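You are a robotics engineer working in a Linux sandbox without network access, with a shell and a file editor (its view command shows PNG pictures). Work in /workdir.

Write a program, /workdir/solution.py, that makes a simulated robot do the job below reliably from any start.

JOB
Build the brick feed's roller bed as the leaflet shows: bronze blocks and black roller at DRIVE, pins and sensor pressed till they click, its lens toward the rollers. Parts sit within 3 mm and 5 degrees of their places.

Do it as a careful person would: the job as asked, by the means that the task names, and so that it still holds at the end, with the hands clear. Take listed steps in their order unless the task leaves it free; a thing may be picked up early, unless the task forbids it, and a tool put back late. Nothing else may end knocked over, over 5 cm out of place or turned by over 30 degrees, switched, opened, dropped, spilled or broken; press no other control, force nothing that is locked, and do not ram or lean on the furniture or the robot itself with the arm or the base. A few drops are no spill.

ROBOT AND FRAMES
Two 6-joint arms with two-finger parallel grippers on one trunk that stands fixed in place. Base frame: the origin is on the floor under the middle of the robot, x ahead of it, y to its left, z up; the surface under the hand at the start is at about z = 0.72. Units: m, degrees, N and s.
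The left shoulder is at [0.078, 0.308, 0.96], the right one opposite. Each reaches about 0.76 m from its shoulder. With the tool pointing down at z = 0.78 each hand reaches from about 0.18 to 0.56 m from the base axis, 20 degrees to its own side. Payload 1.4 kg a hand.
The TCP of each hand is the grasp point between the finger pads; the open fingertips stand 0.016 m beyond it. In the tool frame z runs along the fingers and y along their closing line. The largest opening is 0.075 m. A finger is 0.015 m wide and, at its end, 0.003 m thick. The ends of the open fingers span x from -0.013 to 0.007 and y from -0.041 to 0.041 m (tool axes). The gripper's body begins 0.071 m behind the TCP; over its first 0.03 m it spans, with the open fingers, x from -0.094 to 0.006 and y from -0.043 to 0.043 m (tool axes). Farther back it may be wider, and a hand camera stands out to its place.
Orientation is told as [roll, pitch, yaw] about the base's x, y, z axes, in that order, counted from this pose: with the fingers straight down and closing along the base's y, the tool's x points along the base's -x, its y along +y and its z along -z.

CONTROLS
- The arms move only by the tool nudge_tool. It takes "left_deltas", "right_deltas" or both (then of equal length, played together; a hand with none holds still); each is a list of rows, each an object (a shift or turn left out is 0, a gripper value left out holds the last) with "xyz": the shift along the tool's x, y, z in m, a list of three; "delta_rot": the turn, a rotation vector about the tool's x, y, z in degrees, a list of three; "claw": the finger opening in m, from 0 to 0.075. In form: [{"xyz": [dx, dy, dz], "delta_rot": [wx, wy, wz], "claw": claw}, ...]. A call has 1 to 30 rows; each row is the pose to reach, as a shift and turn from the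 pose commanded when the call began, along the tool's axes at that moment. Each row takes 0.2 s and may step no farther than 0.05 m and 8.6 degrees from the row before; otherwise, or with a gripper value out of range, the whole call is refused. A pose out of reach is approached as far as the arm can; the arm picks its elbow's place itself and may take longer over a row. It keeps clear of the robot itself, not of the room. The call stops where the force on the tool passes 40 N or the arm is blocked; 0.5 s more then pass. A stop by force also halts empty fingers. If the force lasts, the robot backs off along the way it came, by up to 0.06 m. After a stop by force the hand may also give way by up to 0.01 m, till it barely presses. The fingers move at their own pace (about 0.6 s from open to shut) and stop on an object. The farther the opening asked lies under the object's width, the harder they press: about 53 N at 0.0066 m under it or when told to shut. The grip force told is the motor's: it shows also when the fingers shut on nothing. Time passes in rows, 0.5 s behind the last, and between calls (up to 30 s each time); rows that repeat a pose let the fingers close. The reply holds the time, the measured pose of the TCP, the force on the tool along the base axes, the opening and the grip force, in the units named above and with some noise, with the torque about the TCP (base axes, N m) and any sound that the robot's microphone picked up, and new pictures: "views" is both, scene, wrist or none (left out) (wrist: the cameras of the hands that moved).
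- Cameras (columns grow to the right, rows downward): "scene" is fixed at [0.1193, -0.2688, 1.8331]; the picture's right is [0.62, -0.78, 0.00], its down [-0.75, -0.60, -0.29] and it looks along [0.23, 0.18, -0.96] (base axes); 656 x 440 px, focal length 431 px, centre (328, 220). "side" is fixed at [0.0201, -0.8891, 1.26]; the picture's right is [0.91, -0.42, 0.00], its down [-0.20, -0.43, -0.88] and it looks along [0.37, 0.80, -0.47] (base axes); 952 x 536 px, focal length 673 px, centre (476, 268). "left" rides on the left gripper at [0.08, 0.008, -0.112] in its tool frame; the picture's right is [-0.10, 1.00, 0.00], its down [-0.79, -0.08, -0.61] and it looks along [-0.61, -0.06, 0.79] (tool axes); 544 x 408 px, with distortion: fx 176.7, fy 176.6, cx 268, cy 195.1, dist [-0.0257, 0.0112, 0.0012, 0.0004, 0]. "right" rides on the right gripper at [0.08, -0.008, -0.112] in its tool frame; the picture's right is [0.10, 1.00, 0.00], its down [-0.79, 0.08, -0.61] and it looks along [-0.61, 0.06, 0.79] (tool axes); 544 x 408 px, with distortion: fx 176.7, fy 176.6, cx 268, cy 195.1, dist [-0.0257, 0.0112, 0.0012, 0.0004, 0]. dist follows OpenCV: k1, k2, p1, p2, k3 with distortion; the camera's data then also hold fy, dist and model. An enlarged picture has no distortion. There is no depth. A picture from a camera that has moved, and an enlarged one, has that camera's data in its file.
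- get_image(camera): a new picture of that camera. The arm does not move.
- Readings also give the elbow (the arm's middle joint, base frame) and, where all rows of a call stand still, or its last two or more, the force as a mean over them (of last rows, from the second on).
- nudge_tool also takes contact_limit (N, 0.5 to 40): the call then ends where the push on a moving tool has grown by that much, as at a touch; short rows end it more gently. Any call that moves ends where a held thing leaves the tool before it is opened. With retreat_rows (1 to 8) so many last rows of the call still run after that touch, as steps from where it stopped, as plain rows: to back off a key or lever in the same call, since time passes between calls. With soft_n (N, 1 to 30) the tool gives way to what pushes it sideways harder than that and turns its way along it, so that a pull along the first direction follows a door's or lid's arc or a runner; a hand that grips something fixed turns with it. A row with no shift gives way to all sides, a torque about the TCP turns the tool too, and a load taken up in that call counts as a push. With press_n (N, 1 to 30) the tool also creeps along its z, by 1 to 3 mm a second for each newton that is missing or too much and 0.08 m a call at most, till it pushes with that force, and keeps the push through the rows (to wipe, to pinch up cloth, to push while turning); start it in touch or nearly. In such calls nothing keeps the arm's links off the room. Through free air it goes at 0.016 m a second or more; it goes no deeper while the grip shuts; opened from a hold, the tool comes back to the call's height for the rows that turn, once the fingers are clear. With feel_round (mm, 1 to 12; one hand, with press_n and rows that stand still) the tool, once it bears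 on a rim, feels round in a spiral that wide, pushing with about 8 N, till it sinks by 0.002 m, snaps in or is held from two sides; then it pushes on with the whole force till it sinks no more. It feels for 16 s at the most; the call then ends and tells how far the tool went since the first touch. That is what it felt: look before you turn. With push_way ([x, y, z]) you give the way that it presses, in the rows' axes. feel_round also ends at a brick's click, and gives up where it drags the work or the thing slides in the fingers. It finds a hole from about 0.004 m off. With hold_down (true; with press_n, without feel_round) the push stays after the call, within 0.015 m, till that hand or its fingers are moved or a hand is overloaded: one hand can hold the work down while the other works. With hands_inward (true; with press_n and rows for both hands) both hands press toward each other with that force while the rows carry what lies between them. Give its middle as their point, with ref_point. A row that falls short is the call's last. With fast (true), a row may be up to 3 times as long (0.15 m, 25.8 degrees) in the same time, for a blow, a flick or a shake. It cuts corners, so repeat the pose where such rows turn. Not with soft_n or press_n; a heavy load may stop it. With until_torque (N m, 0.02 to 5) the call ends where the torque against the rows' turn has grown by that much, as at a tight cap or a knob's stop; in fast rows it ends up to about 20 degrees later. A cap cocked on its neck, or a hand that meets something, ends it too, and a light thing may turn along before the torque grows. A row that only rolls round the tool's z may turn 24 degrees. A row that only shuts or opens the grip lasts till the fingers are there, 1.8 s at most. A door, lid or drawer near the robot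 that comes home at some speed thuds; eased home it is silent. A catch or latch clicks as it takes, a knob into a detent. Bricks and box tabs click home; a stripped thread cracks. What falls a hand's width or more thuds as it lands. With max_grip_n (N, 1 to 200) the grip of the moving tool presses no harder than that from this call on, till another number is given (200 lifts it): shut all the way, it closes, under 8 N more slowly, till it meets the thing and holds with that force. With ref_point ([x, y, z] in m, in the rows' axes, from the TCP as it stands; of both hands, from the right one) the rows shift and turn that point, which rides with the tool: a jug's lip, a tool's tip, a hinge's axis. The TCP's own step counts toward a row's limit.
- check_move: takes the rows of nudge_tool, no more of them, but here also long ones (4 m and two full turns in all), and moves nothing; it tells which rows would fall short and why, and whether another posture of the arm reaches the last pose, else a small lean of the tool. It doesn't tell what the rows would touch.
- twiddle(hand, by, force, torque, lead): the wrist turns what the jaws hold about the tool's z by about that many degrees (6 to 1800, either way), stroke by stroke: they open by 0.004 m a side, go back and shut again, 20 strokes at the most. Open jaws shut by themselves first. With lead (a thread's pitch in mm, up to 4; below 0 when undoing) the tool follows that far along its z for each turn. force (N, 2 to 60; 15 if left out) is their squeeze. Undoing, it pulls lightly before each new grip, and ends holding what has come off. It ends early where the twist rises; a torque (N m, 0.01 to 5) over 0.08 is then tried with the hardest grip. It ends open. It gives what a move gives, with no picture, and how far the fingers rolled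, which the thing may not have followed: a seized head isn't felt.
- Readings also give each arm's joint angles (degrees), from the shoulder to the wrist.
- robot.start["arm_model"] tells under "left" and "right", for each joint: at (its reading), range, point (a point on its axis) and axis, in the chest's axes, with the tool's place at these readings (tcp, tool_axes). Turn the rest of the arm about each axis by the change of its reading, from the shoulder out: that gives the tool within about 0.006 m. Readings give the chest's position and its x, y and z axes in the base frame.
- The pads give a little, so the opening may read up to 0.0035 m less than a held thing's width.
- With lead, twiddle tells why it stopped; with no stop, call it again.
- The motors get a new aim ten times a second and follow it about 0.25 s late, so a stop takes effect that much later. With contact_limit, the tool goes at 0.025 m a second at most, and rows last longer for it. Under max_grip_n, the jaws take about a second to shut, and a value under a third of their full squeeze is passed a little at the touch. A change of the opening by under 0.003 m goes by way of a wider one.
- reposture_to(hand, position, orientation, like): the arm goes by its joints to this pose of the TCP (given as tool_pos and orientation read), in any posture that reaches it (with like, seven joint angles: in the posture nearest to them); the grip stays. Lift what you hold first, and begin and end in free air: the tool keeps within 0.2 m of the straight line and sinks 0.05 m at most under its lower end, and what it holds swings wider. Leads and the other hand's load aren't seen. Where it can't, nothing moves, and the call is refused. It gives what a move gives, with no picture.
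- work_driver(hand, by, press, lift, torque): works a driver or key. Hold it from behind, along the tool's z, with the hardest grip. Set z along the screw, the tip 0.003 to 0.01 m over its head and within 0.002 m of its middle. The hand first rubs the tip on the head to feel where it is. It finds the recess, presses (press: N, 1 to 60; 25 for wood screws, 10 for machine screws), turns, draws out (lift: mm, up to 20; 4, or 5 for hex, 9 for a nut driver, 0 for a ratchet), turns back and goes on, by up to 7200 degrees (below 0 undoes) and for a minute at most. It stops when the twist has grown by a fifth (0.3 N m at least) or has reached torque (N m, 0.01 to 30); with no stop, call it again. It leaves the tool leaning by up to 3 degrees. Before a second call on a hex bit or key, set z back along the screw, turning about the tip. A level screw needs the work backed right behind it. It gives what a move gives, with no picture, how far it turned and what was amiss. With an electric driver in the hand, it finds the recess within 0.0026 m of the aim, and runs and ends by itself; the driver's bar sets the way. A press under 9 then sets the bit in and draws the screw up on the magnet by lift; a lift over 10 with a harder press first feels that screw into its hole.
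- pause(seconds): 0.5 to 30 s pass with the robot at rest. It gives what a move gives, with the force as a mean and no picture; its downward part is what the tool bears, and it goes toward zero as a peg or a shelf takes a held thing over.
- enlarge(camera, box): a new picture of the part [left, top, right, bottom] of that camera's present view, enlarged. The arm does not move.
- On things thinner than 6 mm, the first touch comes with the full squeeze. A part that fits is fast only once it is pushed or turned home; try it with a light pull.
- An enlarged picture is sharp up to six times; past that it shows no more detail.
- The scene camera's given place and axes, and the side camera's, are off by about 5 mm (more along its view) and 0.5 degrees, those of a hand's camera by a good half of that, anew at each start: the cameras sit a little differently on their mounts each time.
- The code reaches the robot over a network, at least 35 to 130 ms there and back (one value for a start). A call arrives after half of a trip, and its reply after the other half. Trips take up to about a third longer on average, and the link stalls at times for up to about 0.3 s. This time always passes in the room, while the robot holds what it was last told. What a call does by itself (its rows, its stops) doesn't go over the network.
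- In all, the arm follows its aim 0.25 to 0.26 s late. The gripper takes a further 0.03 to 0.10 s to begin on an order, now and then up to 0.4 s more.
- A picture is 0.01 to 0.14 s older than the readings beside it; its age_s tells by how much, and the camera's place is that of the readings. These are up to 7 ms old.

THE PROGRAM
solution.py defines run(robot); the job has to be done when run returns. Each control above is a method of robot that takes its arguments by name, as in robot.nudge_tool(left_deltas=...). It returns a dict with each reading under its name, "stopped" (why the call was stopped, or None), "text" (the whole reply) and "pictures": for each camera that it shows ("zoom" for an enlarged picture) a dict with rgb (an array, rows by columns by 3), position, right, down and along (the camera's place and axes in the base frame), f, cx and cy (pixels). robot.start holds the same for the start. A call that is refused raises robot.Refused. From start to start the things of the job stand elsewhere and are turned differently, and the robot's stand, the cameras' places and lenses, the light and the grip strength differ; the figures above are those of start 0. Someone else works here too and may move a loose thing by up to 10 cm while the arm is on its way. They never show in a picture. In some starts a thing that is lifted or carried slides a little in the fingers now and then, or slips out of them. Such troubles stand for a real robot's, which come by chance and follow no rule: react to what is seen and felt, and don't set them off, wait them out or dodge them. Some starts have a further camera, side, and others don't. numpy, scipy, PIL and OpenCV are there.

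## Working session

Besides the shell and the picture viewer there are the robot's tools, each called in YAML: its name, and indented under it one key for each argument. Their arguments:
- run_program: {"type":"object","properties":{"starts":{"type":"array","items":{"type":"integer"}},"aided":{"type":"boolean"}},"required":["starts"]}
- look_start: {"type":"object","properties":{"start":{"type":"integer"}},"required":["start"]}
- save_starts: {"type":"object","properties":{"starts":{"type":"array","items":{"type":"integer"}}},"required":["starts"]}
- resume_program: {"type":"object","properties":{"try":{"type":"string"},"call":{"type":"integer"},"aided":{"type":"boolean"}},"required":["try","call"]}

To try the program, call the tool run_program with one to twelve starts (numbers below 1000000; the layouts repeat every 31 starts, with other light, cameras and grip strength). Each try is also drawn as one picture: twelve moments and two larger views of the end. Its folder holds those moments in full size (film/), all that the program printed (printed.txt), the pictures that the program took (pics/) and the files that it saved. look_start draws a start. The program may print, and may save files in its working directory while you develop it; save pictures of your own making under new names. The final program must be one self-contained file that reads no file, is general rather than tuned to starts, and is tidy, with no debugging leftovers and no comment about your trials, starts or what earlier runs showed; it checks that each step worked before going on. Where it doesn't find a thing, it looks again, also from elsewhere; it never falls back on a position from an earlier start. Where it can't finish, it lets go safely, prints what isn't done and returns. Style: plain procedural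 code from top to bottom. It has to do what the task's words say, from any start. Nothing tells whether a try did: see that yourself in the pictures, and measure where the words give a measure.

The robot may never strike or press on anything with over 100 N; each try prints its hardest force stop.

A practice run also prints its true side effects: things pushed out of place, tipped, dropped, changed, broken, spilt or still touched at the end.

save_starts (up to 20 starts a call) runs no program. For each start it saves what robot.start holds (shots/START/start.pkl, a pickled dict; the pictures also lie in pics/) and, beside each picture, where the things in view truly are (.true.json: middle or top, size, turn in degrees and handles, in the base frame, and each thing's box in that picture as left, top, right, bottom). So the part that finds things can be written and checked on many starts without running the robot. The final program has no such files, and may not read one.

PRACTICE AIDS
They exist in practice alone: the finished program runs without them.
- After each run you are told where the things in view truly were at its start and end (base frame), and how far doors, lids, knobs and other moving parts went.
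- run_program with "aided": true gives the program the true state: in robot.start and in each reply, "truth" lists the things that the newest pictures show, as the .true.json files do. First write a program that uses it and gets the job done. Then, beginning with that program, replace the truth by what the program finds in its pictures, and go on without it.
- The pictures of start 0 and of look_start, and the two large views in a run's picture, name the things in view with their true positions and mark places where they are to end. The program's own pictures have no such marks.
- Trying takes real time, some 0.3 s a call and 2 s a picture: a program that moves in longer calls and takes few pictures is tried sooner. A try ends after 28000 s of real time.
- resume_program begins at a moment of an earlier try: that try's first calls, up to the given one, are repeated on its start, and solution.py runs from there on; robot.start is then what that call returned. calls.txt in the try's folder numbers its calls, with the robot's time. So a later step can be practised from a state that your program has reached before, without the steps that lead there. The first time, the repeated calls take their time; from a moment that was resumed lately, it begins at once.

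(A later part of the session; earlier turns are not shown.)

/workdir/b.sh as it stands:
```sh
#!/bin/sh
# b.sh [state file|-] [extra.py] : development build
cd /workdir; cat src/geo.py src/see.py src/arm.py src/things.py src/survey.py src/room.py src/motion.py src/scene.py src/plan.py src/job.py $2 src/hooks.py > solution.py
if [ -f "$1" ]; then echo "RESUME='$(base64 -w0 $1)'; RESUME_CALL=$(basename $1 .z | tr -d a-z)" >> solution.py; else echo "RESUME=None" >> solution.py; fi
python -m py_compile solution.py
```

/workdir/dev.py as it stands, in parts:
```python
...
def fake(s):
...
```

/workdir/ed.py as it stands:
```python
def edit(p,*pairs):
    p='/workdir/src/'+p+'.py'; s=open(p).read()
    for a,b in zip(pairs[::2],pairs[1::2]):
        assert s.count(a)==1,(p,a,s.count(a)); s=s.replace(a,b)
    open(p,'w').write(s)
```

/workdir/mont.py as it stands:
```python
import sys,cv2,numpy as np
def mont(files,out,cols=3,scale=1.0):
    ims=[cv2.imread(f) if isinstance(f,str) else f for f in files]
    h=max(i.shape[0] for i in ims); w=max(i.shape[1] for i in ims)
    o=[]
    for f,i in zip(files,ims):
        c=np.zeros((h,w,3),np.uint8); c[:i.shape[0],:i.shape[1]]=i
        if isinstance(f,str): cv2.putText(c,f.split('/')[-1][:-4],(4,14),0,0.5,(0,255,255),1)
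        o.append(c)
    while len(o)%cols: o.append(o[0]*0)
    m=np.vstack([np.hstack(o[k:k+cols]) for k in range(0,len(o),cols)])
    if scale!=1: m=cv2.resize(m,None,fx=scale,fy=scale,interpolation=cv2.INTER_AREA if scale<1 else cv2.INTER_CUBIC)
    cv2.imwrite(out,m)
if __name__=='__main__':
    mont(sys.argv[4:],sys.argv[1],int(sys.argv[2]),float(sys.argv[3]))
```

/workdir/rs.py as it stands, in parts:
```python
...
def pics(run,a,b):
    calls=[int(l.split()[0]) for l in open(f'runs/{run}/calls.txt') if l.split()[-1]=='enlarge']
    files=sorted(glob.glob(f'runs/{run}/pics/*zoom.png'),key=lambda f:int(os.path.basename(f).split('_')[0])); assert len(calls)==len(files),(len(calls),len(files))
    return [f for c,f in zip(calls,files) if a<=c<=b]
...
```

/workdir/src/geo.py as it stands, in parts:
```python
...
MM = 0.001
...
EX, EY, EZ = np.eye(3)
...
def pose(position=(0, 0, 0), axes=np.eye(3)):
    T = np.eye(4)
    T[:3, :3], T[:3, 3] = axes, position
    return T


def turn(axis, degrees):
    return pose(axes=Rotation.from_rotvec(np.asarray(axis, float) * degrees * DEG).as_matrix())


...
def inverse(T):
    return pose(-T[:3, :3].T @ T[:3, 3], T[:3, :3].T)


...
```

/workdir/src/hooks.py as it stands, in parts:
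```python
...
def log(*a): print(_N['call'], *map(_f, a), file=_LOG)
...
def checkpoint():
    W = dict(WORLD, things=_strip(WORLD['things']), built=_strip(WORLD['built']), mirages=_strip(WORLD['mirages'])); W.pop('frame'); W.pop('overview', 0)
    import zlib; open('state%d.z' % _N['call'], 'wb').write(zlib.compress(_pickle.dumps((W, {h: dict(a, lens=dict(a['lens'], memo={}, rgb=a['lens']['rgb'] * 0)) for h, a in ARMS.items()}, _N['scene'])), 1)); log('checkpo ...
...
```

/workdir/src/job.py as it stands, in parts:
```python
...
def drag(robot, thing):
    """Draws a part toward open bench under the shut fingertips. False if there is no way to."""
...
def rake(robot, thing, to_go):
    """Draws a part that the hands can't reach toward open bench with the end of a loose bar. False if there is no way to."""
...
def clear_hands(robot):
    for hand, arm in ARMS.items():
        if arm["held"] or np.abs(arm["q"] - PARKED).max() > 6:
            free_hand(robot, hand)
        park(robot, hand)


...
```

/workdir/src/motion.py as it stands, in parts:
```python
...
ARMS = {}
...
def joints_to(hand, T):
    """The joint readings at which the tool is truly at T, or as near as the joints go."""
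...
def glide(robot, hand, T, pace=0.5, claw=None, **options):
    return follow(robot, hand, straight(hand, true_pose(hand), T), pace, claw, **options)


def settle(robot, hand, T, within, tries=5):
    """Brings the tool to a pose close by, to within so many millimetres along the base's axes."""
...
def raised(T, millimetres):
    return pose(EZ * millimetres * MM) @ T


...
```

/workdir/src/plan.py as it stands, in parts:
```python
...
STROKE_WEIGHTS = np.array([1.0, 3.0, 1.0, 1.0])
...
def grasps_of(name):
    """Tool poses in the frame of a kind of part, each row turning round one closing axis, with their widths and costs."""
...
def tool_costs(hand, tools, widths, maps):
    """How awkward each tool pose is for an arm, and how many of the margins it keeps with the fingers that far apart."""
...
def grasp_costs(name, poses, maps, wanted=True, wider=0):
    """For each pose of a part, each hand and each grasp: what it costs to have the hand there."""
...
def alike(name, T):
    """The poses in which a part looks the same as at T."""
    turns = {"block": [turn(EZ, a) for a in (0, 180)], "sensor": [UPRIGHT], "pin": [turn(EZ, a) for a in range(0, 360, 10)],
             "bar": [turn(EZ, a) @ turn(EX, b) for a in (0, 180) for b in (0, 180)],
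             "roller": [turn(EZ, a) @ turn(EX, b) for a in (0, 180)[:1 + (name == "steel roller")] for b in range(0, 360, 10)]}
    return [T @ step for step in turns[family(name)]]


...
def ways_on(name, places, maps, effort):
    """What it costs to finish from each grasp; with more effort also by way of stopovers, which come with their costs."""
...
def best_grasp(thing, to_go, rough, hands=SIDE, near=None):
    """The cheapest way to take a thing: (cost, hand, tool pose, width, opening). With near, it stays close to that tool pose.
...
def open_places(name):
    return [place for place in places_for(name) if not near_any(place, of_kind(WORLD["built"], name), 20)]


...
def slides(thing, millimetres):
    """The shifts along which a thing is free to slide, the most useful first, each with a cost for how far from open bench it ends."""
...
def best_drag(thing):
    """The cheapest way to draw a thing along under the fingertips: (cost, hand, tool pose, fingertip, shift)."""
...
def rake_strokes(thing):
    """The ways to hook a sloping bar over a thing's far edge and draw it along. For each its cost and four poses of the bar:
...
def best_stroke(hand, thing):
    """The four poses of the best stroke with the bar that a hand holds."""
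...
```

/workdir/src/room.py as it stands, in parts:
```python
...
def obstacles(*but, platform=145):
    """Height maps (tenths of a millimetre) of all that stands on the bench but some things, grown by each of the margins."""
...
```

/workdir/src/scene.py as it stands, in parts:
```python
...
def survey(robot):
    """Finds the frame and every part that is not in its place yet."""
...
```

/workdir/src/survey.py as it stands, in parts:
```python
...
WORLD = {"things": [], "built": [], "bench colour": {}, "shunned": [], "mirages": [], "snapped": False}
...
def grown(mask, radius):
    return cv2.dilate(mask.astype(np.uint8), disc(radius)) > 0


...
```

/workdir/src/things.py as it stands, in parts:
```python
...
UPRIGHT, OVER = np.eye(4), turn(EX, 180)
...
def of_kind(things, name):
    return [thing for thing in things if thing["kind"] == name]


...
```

```bash
cd /workdir; export OMP_NUM_THREADS=1; cat > rk.py <<'E'
exec(open('dev.py').read())
def lean(T): return '%d/%d'%(np.degrees(np.arccos(-T[2,2])),np.degrees(np.arcsin(T[2,1])))
class Done(Exception): pass
def pick(robot,bar,to_go,rough):
    c,h,tool,w,o=best_grasp(bar,to_go,rough); print('  bar grasp %.1f'%c,h,lean(tool),(inverse(bar['T'])@tool)[:3,3]/MM,'q',joints_to(h,tool).round())
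    ARMS[h].update(grip=inverse(tool)@bar['T'],width=w); P=best_stroke(h,THING)
    print('  azimuth %d slope %d'%(np.degrees(np.arctan2(*(P[0]-P[1])[1::-1,3])),np.degrees(np.arcsin(abs(P[1][2,0])))))
    for T in P@inverse(ARMS[h]['grip']): print('   ',(T[:3,3]/MM).round(),lean(T),joints_to(h,T).round(),'%.2f'%tool_costs(h,T[None],16,obstacles())[0][0])
    raise Done
for a in sys.argv[1:]:
    s,x,y,yaw=map(float,a.split(',')); fake(int(s)); off=ARMS['left']['model'][15:]*MM
    bl=[t for t in WORLD['things'] if 'block' in t['kind']]; THING=bl[-1]; near=x<0.3
    if not near: WORLD['things']=[t for t in WORLD['things'] if t is THING or 'block' not in t['kind']]
    THING['T']=pose(np.array([x,y,0.7328])+off)@turn(EZ,yaw); t0=time.time()
    print(a,'slides',len(slides(THING,60)),'strokes',len(rake_strokes(THING)),'drag %.1f'%best_drag(THING)[0])
    try: print(rake(None,THING,None))
    except Done: pass
    print('  %.0fs'%(time.time()-t0),flush=True)
E
python rk.py 11,0.847,0.183,20 0,0.826,0.093,30 1,0.86,0.3,60 8,0.86,0.1,0 > /tmp/a.txt 2>&1 & python rk.py 15,0.137,0.116,30 0,0.13,0.0,0 3,0.15,-0.1,45 0,0.662,-0.149,10 > /tmp/b.txt 2>&1; wait; cat /tmp/a.txt /tmp/b.txt
```

```text
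11,0.847,0.183,20 slides 10 strokes 24 drag inf
  bar grasp 24.1 left 50/0 [-114.19   -0.      7.71] q [ 30.  38. 135. -38. 116.  23.]
  azimuth 180 slope 14
    [536. 175. 843.] 35/0 [15. 36. 92. 17. 99. 13.] 0.05
    [626. 175. 818.] 35/0 [13. 59. 57. 29. 97. 10.] 0.17
    [566. 175. 818.] 35/0 [14. 45. 84. 17. 98. 12.] 0.05
    [476. 175. 843.] 35/0 [ 17.  25. 110.  11. 100.  14.] 0.05
  6s
0,0.826,0.093,30 slides 10 strokes 32 drag inf
  bar grasp 18.4 left 50/1 [114.19  -0.     7.71] q [ 51.  43. 119. -18. 127.  37.]
  azimuth 165 slope 14
    [539. 163. 843.] 34/0 [15. 34. 96. 15. 90.  0.] 0.05
    [626. 140. 818.] 34/0 [15. 57. 61. 27. 90.  0.] 0.13
    [568. 156. 818.] 34/0 [15. 43. 87. 15. 90.  0.] 0.05
    [481. 179. 843.] 34/0 [ 15.  23. 114.   8.  90.   0.] 0.05
  5s
1,0.86,0.3,60 slides 10 strokes 28 drag inf
  bar grasp 29.6 left 55/-2 [-73.93   0.     9.75] q [ 19.  38. 147. -59. 104.  13.]
  azimuth 180 slope 14
    [599. 295. 835.] 39/0 [ 0. 41. 89. 10. 90. -0.] 0.07
    [689. 295. 810.] 39/0 [ 0. 66. 47. 26. 90. -0.] 0.26
    [629. 295. 810.] 39/0 [ 0. 50. 79. 11. 90. -0.] 0.07
    [539. 295. 835.] 39/0 [  0.  30. 108.   2.  90.  -0.] 0.07
  5s
8,0.86,0.1,0 slides 9 strokes 12 drag inf
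  bar grasp 20.0 left 50/3 [-114.19    0.      7.71] q [ 47.  39. 128. -25. 126.  32.]
  azimuth 165 slope 14
    [584. 170. 843.] 35/0 [13. 41. 85. 19. 89. -1.] 0.05
    [671. 147. 818.] 35/0 [14. 68. 40. 37. 89. -1.] 0.29
    [613. 162. 818.] 35/0 [13. 50. 75. 20. 89. -1.] 0.05
    [526. 186. 843.] 35/0 [ 13.  29. 105.  11.  89.  -2.] 0.05
  4s
15,0.137,0.116,30 slides 10 strokes 0 drag inf
False
  3s
0,0.13,0.0,0 slides 10 strokes 8 drag inf
False
  5s
3,0.15,-0.1,45 slides 10 strokes 23 drag inf
  bar grasp 4.0 left 9/0 [17.92  0.   11.82] q [17. 74. 42. 73. 88. 15.]
  azimuth 0 slope 29
    [ 303. -102.  836.] 19/0 [ 60.  44.  75.  50. 107.  59.] 0.02
    [ 213. -102.  811.] 19/0 [ 71.  39.  90.  44. 109.  70.] 0.02
    [ 273. -102.  811.] 19/0 [ 64.  43.  83.  45. 108.  62.] 0.02
    [ 363. -102.  836.] 19/0 [ 54.  52.  61.  55. 106.  53.] 0.10
  9s
0,0.662,-0.149,10 slides 7 strokes 16 drag 19.2
False
  3s
```

```bash
cd /workdir; export OMP_NUM_THREADS=1; cat > x.py <<'E'
exec(open('rs.py').read())
ims=[]
def hm():
    h=obstacles(platform=0)[60:1000,300:1400,1]/10; return cv2.applyColorMap(np.clip(np.sqrt(h)*24,0,255).astype(np.uint8),cv2.COLORMAP_TURBO)[::-1,::-1]
for s in (15,0,8,1):
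    fake(s); ims.append(cv2.resize(hm(),None,fx=.6,fy=.6,interpolation=cv2.INTER_AREA))
cv2.imwrite('x.png',np.vstack([np.hstack(ims[:2]),np.hstack(ims[2:])]))
E
python x.py
```

```text
(no output)
```

View /workdir/x.png

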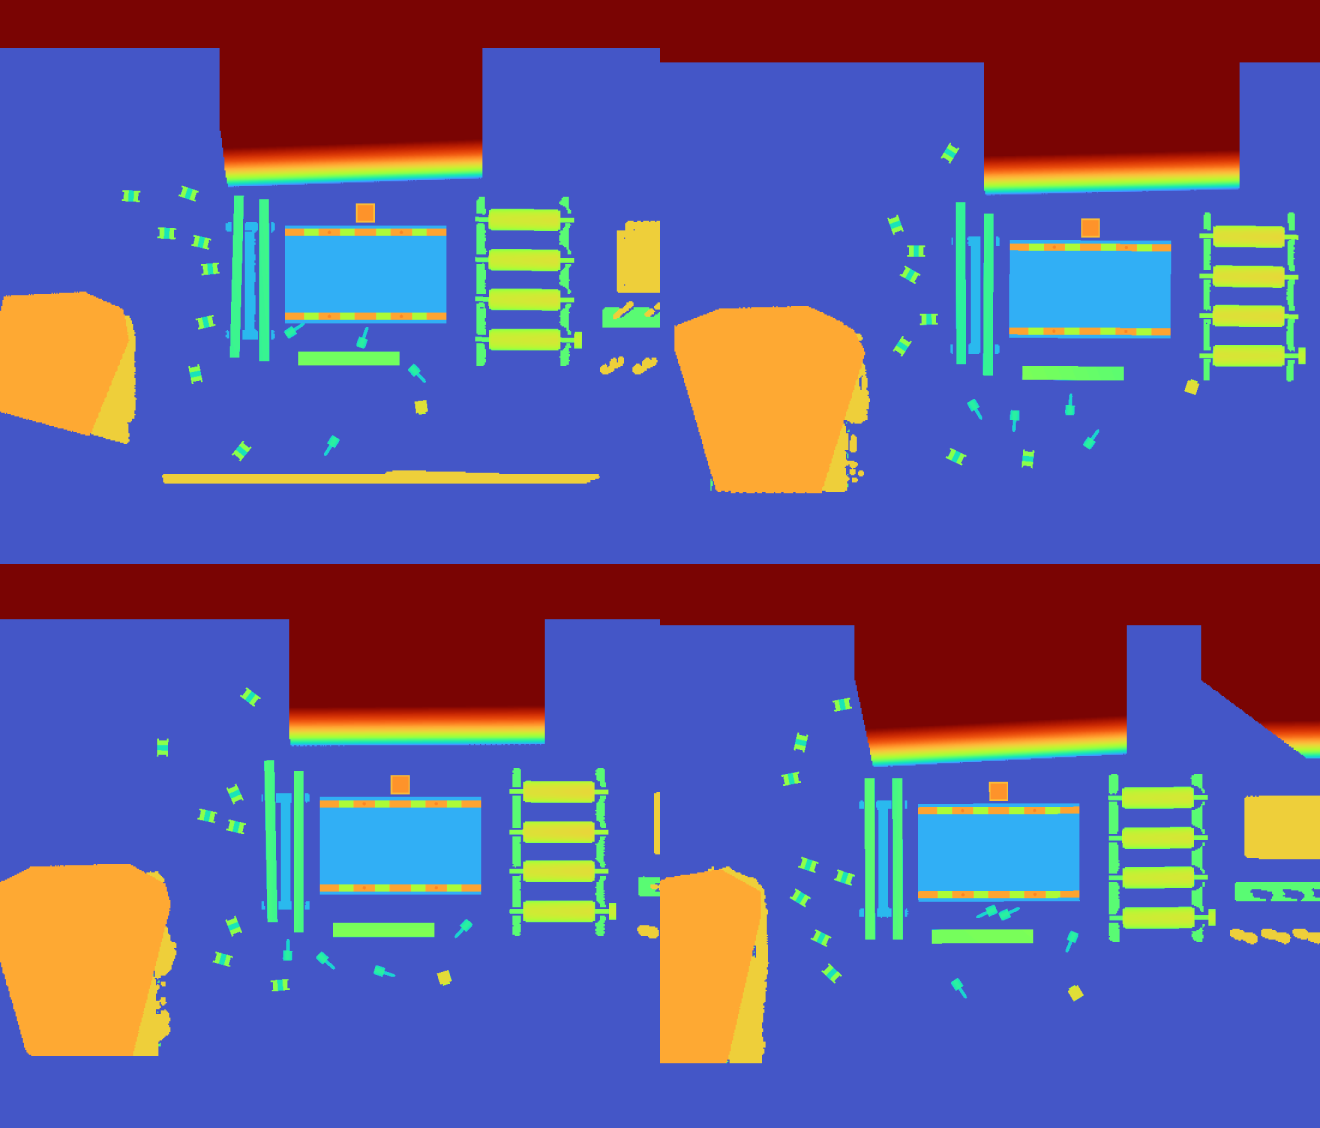

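```bash
cd /workdir; export OMP_NUM_THREADS=1; cat > x0.py <<'E'
from ed import edit
edit('scene','''rest = ~(masks["bench"] | blind | paper''','''rest = ~(masks["bench"] | grown(blind, 15 * per_mm) | paper''')
edit('plan','''        for way in (poses @ flip for flip in alike("bar", UPRIGHT)):
''','''        for way in (poses @ flip for flip in alike("bar", UPRIGHT) if flip[0, 0] * arm["grip"][0, 0] < 0):
''')
edit('job','''    costs = grasp_costs("bar", np.vstack([poses for _, poses in strokes]), obstacles())
''','''    grasps = grasps_of("bar")[0]
    costs = grasp_costs("bar", np.vstack([poses for _, poses in strokes]), obstacles(), (grasps[:, 0, 0] < -0.3) & (grasps[:, 0, 3] < 0.05))
''')
E
python x0.py; python rk.py 15,0.137,0.116,30 0,0.13,0.0,0 3,0.15,-0.1,45  > /tmp/a.txt 2>&1 & python rk.py 8,0.14,0.15,0 11,0.14,0.2,70 1,0.13,0.1,30 > /tmp/b.txt 2>&1; wait; cat /tmp/a.txt /tmp/b.txt
```

```text
15,0.137,0.116,30 slides 10 strokes 12 drag inf
  bar grasp 6.0 right 30/-2 [-68.5    0.    14.72] q [ 51.  70.  49.  42. 114.  46.]
  azimuth -30 slope 19
    [373.  -6. 853.] 9/0 [  47.   35.   87.   61.   80. -103.] 0.03
    [295.  39. 828.] 9/0 [ 60.  34.  94.  52.  80. -90.] 0.00
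    [347.   9. 828.] 9/0 [ 51.  36.  92.  54.  80. -99.] 0.00
    [425. -36. 853.] 9/0 [  39.   39.   80.   65.   81. -111.] 0.23
  5s
0,0.13,0.0,0 slides 10 strokes 8 drag inf
False
  3s
3,0.15,-0.1,45 slides 10 strokes 23 drag inf
  bar grasp 5.2 left 35/0 [26.88  0.    9.83] q [ 22.  38. 119. -10. 102.  17.]
  azimuth 29 slope 25
    [323.  -2. 846.] 9/0 [ 51.  33.  92.  57.  80. -99.] 0.00
    [245. -47. 821.] 9/0 [ 64.  34.  97.  49.  80. -86.] 0.00
    [297. -17. 821.] 9/0 [ 55.  34.  96.  51.  80. -95.] 0.00
    [375.  28. 846.] 9/0 [  42.   36.   87.   60.   80. -108.] 0.15
  5s
8,0.14,0.15,0 slides 10 strokes 13 drag inf
  bar grasp 6.8 right 20/3 [-64.96   0.    13.63] q [ 43.  61.  65.  36. 101.  42.]
  azimuth -30 slope 19
    [358.  23. 851.] 0/0 [ 55.  40.  80.  60.  90. -95.] 0.00
    [280.  68. 826.] 0/0 [ 67.  42.  83.  55.  90. -83.] 0.00
    [332.  38. 826.] 0/0 [ 59.  41.  84.  55.  90. -91.] 0.00
    [410.  -7. 851.] 0/0 [  47.   42.   76.   62.   90. -103.] 0.03
  5s
11,0.14,0.2,70 slides 10 strokes 14 drag inf
  bar grasp 8.0 right 35/0 [69.75  0.   13.93] q [ 48.  74.  44.  37. 115.  42.]
  azimuth -45 slope 14
    [305.  11. 838.] 19/0 [ 49.  36.  89.  54.  70. -86.] 0.02
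    [242.  75. 813.] 19/0 [ 61.  40.  88.  46.  71. -73.] 0.02
    [284.  32. 813.] 19/0 [ 53.  38.  91.  48.  70. -82.] 0.02
    [348. -31. 838.] 19/0 [ 40.  37.  88.  57.  70. -95.] 0.02
  7s
1,0.13,0.1,30 slides 10 strokes 8 drag inf
False
  3s
```

```bash
cd /workdir; export OMP_NUM_THREADS=1; cat > x0.py <<'E'
from ed import edit
edit('plan','''For each its cost and four poses of the bar:
    short of the thing, on it, at the stroke's end and short of it again."""''','''For each its cost and three poses of the bar:
    short of the thing, on it and at the stroke's end."""''',
'''(15, 20, 25, 30)):
        T = pose(thing''','''(10, 15, 20, 25, 30)):
        T = pose(thing''',
'''((1.5, 25), (0, 0), (1, 0), (2.5, 25))''','''((2.2, 25), (0, 0), (1, 0))''',
'''(raised(T, 20), poses[0])''','''(raised(T, 16), poses[0])''',
'''strokes.append((left + (30 - slope) / 30, poses))''','''strokes.append((left + 25 / slope, poses))''',
'''"""The four poses of the best''','''"""The three poses of the best''',
'''np.array([1.0, 3.0, 1.0, 1.0])''','''np.array([1.0, 3.0, 1.0])''')
edit('job','''np.tensordot(STROKE_WEIGHTS, four, 1) for (cost, _), four in''','''np.tensordot(STROKE_WEIGHTS, three, 1) for (cost, _), three in''',
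'''short, on, end, clear = best''','''short, on, end = best''',
'''        glide(robot, hand, raised(on, 20))
        settle(robot, hand, raised(on, 14), (2, 2, 3), 3)
        for tool, height in ((on, -6), (end, -6), (end, 25), (clear, 0)):''','''        glide(robot, hand, raised(end, 18))
        glide(robot, hand, raised(on, 16), 0.3)
        settle(robot, hand, raised(on, 14), (2, 2, 3), 3)
        for tool, height in ((on, -6), (end, -6), (end, 22), (short, 0)):''')
E
python x0.py; python rk.py 15,0.137,0.116,30 0,0.13,0.0,0 3,0.15,-0.1,45 11,0.847,0.183,20 > /tmp/a.txt 2>&1 & python rk.py 8,0.14,0.15,0 11,0.14,0.2,70 1,0.13,0.1,30 1,0.86,0.3,60 > /tmp/b.txt 2>&1; wait; cat /tmp/a.txt /tmp/b.txt | grep -v '^    '; ./b.sh -
```

```text
15,0.137,0.116,30 slides 10 strokes 28 drag inf
  bar grasp 6.8 right 30/-2 [-68.5    0.    14.72] q [ 51.  70.  49.  42. 114.  46.]
  azimuth -30 slope 19
  6s
0,0.13,0.0,0 slides 10 strokes 19 drag inf
  bar grasp 16.8 left 10/1 [107.08  -0.    11.82] q [40. 54. 79. 39. 97. 39.]
  azimuth 45 slope 14
  5s
3,0.15,-0.1,45 slides 10 strokes 38 drag inf
  bar grasp 6.0 left 35/0 [26.88  0.    9.83] q [ 22.  38. 119. -10. 102.  17.]
  azimuth 29 slope 25
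  6s
11,0.847,0.183,20 slides 10 strokes 31 drag inf
  bar grasp 25.2 left 50/0 [-114.19   -0.      7.71] q [ 30.  38. 135. -38. 116.  23.]
  azimuth 180 slope 14
  5s
8,0.14,0.15,0 slides 10 strokes 27 drag inf
  bar grasp 7.2 right 15/3 [-64.4    0.    16.42] q [42. 65. 56. 45. 97. 42.]
  azimuth -14 slope 25
  5s
11,0.14,0.2,70 slides 10 strokes 30 drag inf
  bar grasp 8.7 right 35/0 [69.75  0.   13.93] q [ 48.  74.  44.  37. 115.  42.]
  azimuth -45 slope 19
  6s
1,0.13,0.1,30 slides 10 strokes 21 drag inf
  bar grasp 10.3 right 49/-4 [29.19  0.    7.71] q [ 56.  85.  26.  37. 131.  41.]
  azimuth -45 slope 14
  5s
1,0.86,0.3,60 slides 10 strokes 35 drag inf
  bar grasp 30.7 left 55/-2 [-73.93   0.     9.75] q [ 19.  38. 147. -59. 104.  13.]
  azimuth 180 slope 14
  5s
```

```bash
cd /workdir; cat > ex_rake.py <<'E'

def build(robot):
    survey(robot)
    def attempt(f):
        try: log('TEST ->', f()); checkpoint()
        except (Mishap, robot.Refused) as m:
            log('MISHAP', m); clear_hands(robot); survey(robot)
    def far(): return max(of_kind(WORLD['things'], 'nylon block'), key=lambda t: t['T'][0, 3])
    def dragged(name):
        t = min(of_kind(WORLD['things'], name), key=lambda t: t['T'][0, 3]); T = t['T']; log('before', name, T); r = drag(robot, t)
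        log('after', name, min(of_kind(WORLD['things'], name), key=lambda t: np.linalg.norm(t['T'][:3, 3] - T[:3, 3]))['T']); return r
    log('far', far()['T'])
    attempt(lambda: rake(robot, far(), ways_on('nylon block', open_places('nylon block'), obstacles(), 2)[0]))
    for name in ('nylon block', 'bronze block', 'pin', 'sensor'): attempt(lambda: dragged(name))
E
./b.sh - ex_rake.py
```

```text
(no output)
```

run_program:
  starts: [8,1]

```text
start 8: the program ran to its end; ended at 405 s after 198 calls; force stops 0; side effects: none; picture: runs/020_start8/film.png
truly, at the start (base frame, m): bronze bearing block middle [0.331, 0.186, 0.733], turned -106.0 degrees; bronze bearing block middle [0.287, 0.09, 0.733], turned -85.0 degrees; nylon bearing block middle [0.57, 0.212, 0.733], turned -103.0 degrees; nylon bearing block middle [0.386, 0.168, 0.733], turned 22.0 degrees; nylon bearing block middle [0.683, 0.286, 0.733], turned -2.0 degrees; nylon bearing block middle [0.552, 0.163, 0.733], turned 77.0 degrees; nylon bearing block middle [0.768, 0.14, 0.733], turned -127.0 degrees; nylon bearing block middle [0.606, 0.165, 0.733], turned 24.0 degrees; drive roller middle [0.41, -0.381, 0.74], turned 180.0 degrees; steel roller middle [0.477, -0.375, 0.74], turned 180.0 degrees; steel roller middle [0.543, -0.375, 0.74], turned 180.0 degrees; steel roller middle [0.61, -0.375, 0.74], turned 180.0 degrees; keeper bar middle [0.527, 0.105, 0.733], turned 1.0 degrees; keeper bar middle [0.51, 0.059, 0.733], turned 0.0 degrees; lock pin middle [0.347, 0.076, 0.728], turned -96.0 degrees; lock pin middle [0.327, 0.013, 0.728], turned 137.0 degrees
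truly, at the end (base frame, m): bronze bearing block middle [0.331, 0.186, 0.733], turned -106.0 degrees; bronze bearing block middle [0.279, 0.106, 0.733], turned -86.0 degrees; nylon bearing block middle [0.57, 0.212, 0.733], turned -103.0 degrees; nylon bearing block middle [0.407, 0.17, 0.733], turned -15.0 degrees; nylon bearing block middle [0.683, 0.286, 0.733], turned -2.0 degrees; nylon bearing block middle [0.552, 0.163, 0.733], turned 77.0 degrees; nylon bearing block middle [0.735, 0.154, 0.733], turned -125.0 degrees; nylon bearing block middle [0.606, 0.165, 0.733], turned 24.0 degrees; drive roller middle [0.41, -0.381, 0.74], turned 180.0 degrees; steel roller middle [0.477, -0.375, 0.74], turned 180.0 degrees; steel roller middle [0.543, -0.375, 0.74], turned 180.0 degrees; steel roller middle [0.61, -0.375, 0.74], turned 180.0 degrees; keeper bar middle [0.527, 0.105, 0.733], turned 1.0 degrees; keeper bar middle [0.509, 0.058, 0.733], turned 0.0 degrees; lock pin middle [0.347, 0.076, 0.728], turned -96.0 degrees; lock pin middle [0.327, 0.013, 0.728], turned 137.0 degrees
solution.py:1650: RuntimeWarning: invalid value encountered in arccos
  log("DRAG", hand, cost, "lean", np.arccos(-tool[2, 2]) / DEG, "step", step / MM, "q", joints_to(hand, tool))
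Not done: 2 x bronze block, 6 x nylon block, 1 x drive roller, 3 x steel roller, 2 x bar, 4 x pin, 1 x sensor

start 1: the program ran to its end; ended at 382 s after 205 calls; force stops 0; side effects: none; picture: runs/020_start1/film.png
truly, at the start (base frame, m): bronze bearing block middle [0.32, 0.269, 0.733], turned -133.0 degrees; bronze bearing block middle [0.379, 0.286, 0.733], turned 64.0 degrees; nylon bearing block middle [0.446, 0.321, 0.733], turned -122.0 degrees; nylon bearing block middle [0.48, 0.247, 0.733], turned -108.0 degrees; nylon bearing block middle [0.644, 0.335, 0.733], turned -79.0 degrees; nylon bearing block middle [0.501, 0.307, 0.733], turned 72.0 degrees; nylon bearing block middle [0.705, 0.319, 0.733], turned -13.0 degrees; nylon bearing block middle [0.768, 0.25, 0.733], turned 100.0 degrees; drive roller middle [0.41, -0.281, 0.74], turned 180.0 degrees; steel roller middle [0.477, -0.275, 0.74], turned 180.0 degrees; steel roller middle [0.543, -0.275, 0.74], turned 180.0 degrees; steel roller middle [0.61, -0.275, 0.74], turned 180.0 degrees; keeper bar middle [0.51, 0.205, 0.733], turned 0.0 degrees; keeper bar middle [0.51, 0.159, 0.733], turned 0.0 degrees; lock pin middle [0.293, 0.056, 0.728], turned 120.0 degrees; lock pin middle [0.419, 0.011, 0.728], turned 25.0 degrees
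truly, at the end (base frame, m): bronze bearing block middle [0.32, 0.249, 0.733], turned -136.0 degrees; bronze bearing block middle [0.379, 0.286, 0.733], turned 64.0 degrees; nylon bearing block middle [0.419, 0.291, 0.733], turned -119.0 degrees; nylon bearing block middle [0.48, 0.247, 0.733], turned -108.0 degrees; nylon bearing block middle [0.644, 0.335, 0.733], turned -79.0 degrees; nylon bearing block middle [0.501, 0.307, 0.733], turned 72.0 degrees; nylon bearing block middle [0.705, 0.319, 0.733], turned -13.0 degrees; nylon bearing block middle [0.768, 0.25, 0.733], turned 100.0 degrees; drive roller middle [0.41, -0.281, 0.74], turned 180.0 degrees; steel roller middle [0.477, -0.275, 0.74], turned 180.0 degrees; steel roller middle [0.543, -0.275, 0.74], turned 180.0 degrees; steel roller middle [0.61, -0.275, 0.74], turned 180.0 degrees; keeper bar middle [0.51, 0.206, 0.733], turned 0.0 degrees; keeper bar middle [0.51, 0.159, 0.733], turned 0.0 degrees; lock pin middle [0.29, 0.061, 0.728], turned 123.0 degrees; lock pin middle [0.419, 0.011, 0.728], turned 25.0 degrees
solution.py:1650: RuntimeWarning: invalid value encountered in arccos
  log("DRAG", hand, cost, "lean", np.arccos(-tool[2, 2]) / DEG, "step", step / MM, "q", joints_to(hand, tool))
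Not done: 2 x bronze block, 6 x nylon block, 1 x drive roller, 3 x steel roller, 2 x bar, 4 x pin, 1 x sensor
```

```bash
cd /workdir; for s in 8 1; do grep -vE "see |checkpoint|  >" runs/020_start$s/log.txt | cut -c1-170; done
```

```text
23 far [778.4 132.7 732.8  -0.1  -1.   52.9]
23 RAKE 16.92
33 TAKE left 16.93 lean 45.08 cant 3.79 open 28.50 q [ 41.1  40.2 118.1 -14.8 119.4  30. ]
37 grasp miss [-0.7 -0.5  0.9  0.2  0.2  0.1]
40 in hand [ 0.1  0.3  0.5 -2.7 -0.1  0.1]
40 stroke 15.79
42 in hand [-0.  -0.3 -0.5 -0.2  0.1  0. ]
43 stroke 15.34
43 q [  6.9  60.3  49.   45.8  81.6 -23.2]
47 rake at [ 5.  -1.5  3.7 -0.4 -0.9 -0.1]
49 rake at [ 4.1 -3.4  7.1 -0.3 -0.9 -0.5]
50 rake at [-5.7  1.6 -7.3  0.4  1.1  0.1]
52 rake at [-3.   0.6 -2.7  0.3  0.5 -0.1]
54 MISHAP a nylon block is not where it was
58 in hand [ 0.  -0.4  0.9  0.3 -1.  -0.4]
60 in hand [ 0.5  0.3  0.2  0.3 -0.1 -0. ]
62 set down [-1.7  0.1 -0.4 -0.   0.3 -0.1]
82 before nylon block [396.3 160.4 732.9   0.3  -0.7  21.7]
82 DRAG left 1.23 lean nan step [30.3 17.5  0. ] q [ 29.1  35.1 111.8  31.8  89.1 -76.1]
90 drag from [-1.2  0.5 -2.5] [-0.7  0.4  1.8]
91 drag to [37.1 20.  -1. ] [-2.1  0.   0.5]
110 after nylon block [417.5 162.8 732.9  -0.8  -0.4 165. ]
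110 TEST -> True
110 before bronze block [298.   83.  732.7   0.3  -0.1  94.9]
110 DRAG left 1.09 lean nan step [-17.5  30.3   0. ] q [ 49.7  30.9 119.5  28.3  89.  -55.5]
118 drag from [-1.1  0.2 -0.3] [-0.7 -0.3  5.5]
119 drag to [-18.1  32.8   0. ] [-0.1 -0.2  2.5]
138 after bronze block [289.7  99.1 732.6   0.3  -0.2  93.9]
138 TEST -> True
138 before pin [321.8 -82.1 727.7 -56.   76.8  55.9]
138 DRAG right 0.87 lean nan step [ -0. -35.   0.] q [ 32.4  33.9 117.9  28.3  90.   92.4]
153 drag from [-0.5 -1.1 -2.3] [-0.6 -1.3  3.9]
154 drag to [ -4.2 -43.7  -5.7] [ 0.7  1.1 -1.1]
172 after pin [325.8 -81.9 727.7 -55.9  76.9  55.7]
172 TEST -> True
172 before sensor [ 311.2 -191.3  740.4   -0.1    0.2 -165.1]
172 DRAG right 0.22 lean nan step [-9.1 33.8  0. ] q [ 17.5  23.5 127.2  30.2  89.   52.1]
174 lens [ 78.6 -74.5 -79.  -70.7 -17.5   0.    0.  -21.2]
176 lens [ 83.5 -77.6 -84.4 -71.7 -13.2   0.    0.  -19. ]
179 drag from [0.5 0.6 1.7] [-0.7 -0.8  6.9]
180 drag to [-10.6  40.2  -2.4] [-1.2  0.4  0. ]
198 after sensor [ 312.  -178.9  730.    10.3 -120.8 -123.2]
198 TEST -> True
198 end 560.15
26 far [765.6 246.2 733.1  -0.6   0.1 100.7]
26 RAKE 28.31
36 TAKE left 28.34 lean 55.51 cant -3.38 open 28.50 q [ 15.7  41.  138.6 -54.3 100.3  10.5]
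40 grasp miss [-0.8  0.4 -0.5  0.   0.2  0. ]
43 in hand [ 0.5  0.2 -0.5  0.3  0.4  0. ]
43 stroke 27.65
45 in hand [-0.8 -0.1  0.2  0.1  0.1 -0.2]
47 MISHAP a nylon block is not where it was
51 in hand [ 0.3 -0.1  0.2 -0.2 -0.1 -0. ]
53 in hand [-0.   0.  -0.  -0.   0.   0.1]
55 set down [-0.8 -0.3 -0.6  0.1  0.1 -0.2]
78 before nylon block [443.4 316.1 733.    0.3   2.   58.7]
78 DRAG left 9.92 lean nan step [-24.7 -24.7   0. ] q [  1.9  43.8  96.1  39.9  88.8 -60.1]
86 drag from [ 1.2 -0.2 -0.9] [-0.4 -0.8  3.6]
87 drag to [-31.8 -29.   -5.2] [ 1.3  0.6 -0.6]
108 after nylon block [416.9 286.4 732.9   0.5   1.   61.2]
108 TEST -> True
108 before bronze block [317.5 263.8 732.3   0.2   0.5  47.1]
108 DRAG left 0.77 lean nan step [ -0. -35.   0.] q [  3.1  27.1 126.9  25.7  88.8  16.2]
115 drag from [-0.7  0.4 -0.3] [-0.8 -0.3  5.6]
116 drag to [  3.6 -40.    1. ] [-0.2  0.2  3.5]
137 after bronze block [317.4 243.3 732.4   0.    0.6  44.3]
137 TEST -> True
137 before pin [299.5  55.  727.7 -26.4  87.6  26.2]
137 DRAG left 1.02 lean nan step [-35.   0.   0.] q [ 48.2  40.2 105.9  33.6  88.8 -28.7]
145 drag from [-0.5  0.6 -1.3] [-0.6  0.3  2.9]
146 drag to [-43.3   3.6  -5.3] [0.5 0.1 0.2]
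168 after pin [296.6  60.5 727.6 -28.5  86.7  28.5]
168 TEST -> True
168 before sensor [ 284.3 -143.   740.1   -0.2    1.    31.3]
168 DRAG right 0.50 lean nan step [17.5 30.3  0. ] q [ 32.3  26.5 122.5  31.   90.   17.3]
178 lens [-65.4 -44.9 -92.9 -55.    0.  -36.4  -9.1 -12.3]
180 lens [  0.   -8.9  -7.3 -33.3 -75.9 -57.8 -97.  -44.7]
183 drag from [-0.1 -0.9  0.8] [-0.2 -0.8  5.4]
184 drag to [21.7 36.7 -3.9] [-1.4 -1.4 -0.7]
205 after sensor [ 292.6 -131.8  729.2  -15.4 -124.1  115. ]
205 TEST -> True
205 end 630.12
```

```bash
cd /workdir; export OMP_NUM_THREADS=1; grep -E "^(4[0-9]|5[0-4]) .*see" runs/020_start8/log.txt runs/020_start1/log.txt | cut -c1-120; cat > x.py <<'E'
exec(open('rs.py').read())
fs=sorted(glob.glob('runs/020_start8/o004[2-9]*')+glob.glob('runs/020_start8/o005[0-4]*'))+pics('020_start8',54,54)+sorted(glob.glob('runs/020_start1/o004[5-7]*'))+pics('020_start1',47,47)
print(fs); ims=[cv2.resize(cv2.imread(f),(544,408)) for f in fs][:9]; ims+=[ims[0]*0]*(-len(ims)%3)
cv2.imwrite('x.png',np.vstack([np.hstack(ims[i:i+3]) for i in range(0,len(ims),3)]))
E
python x.py
```

```text
runs/020_start8/log.txt:40   see bar 0.99 [ 0.1  0.3  0.5 -2.7 -0.1  0.1]
runs/020_start8/log.txt:42   see bar 0.98 [-0.  -0.3 -0.6 -0.2  0.1  0. ]
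runs/020_start8/log.txt:43   see block 0.84 [-5.6  5.1 -0.9 -0.2 -0.2 -0. ]
runs/020_start8/log.txt:53   see block 0.14 [ 2.9 -2.5  2.1 -0.  -0.4 -1.1]
runs/020_start1/log.txt:43   see bar 1.00 [ 0.5  0.2 -0.5  0.3  0.4  0. ]
runs/020_start1/log.txt:45   see bar 1.00 [-0.8 -0.1  0.2  0.1  0.1 -0.2]
runs/020_start1/log.txt:46   see block 0.27 [ 1.4  2.5 -0.3  0.4  1.  -2. ]
runs/020_start1/log.txt:51   see bar 1.00 [ 0.3 -0.1  0.2 -0.2 -0.1 -0. ]
runs/020_start1/log.txt:53   see bar 1.00 [-0.   0.  -0.  -0.   0.   0.1]
['runs/020_start8/o0042_0_bar.jpg', 'runs/020_start8/o0043_1_block.jpg', 'runs/020_start8/o0053_2_block.jpg', 'runs/020_start8/pics/067_zoom.png', 'runs/020_start1/o0045_0_bar.jpg', 'runs/020_start1/o0046_1_block.jpg', 'runs/020_start1/pics/056_zoom.png']
```

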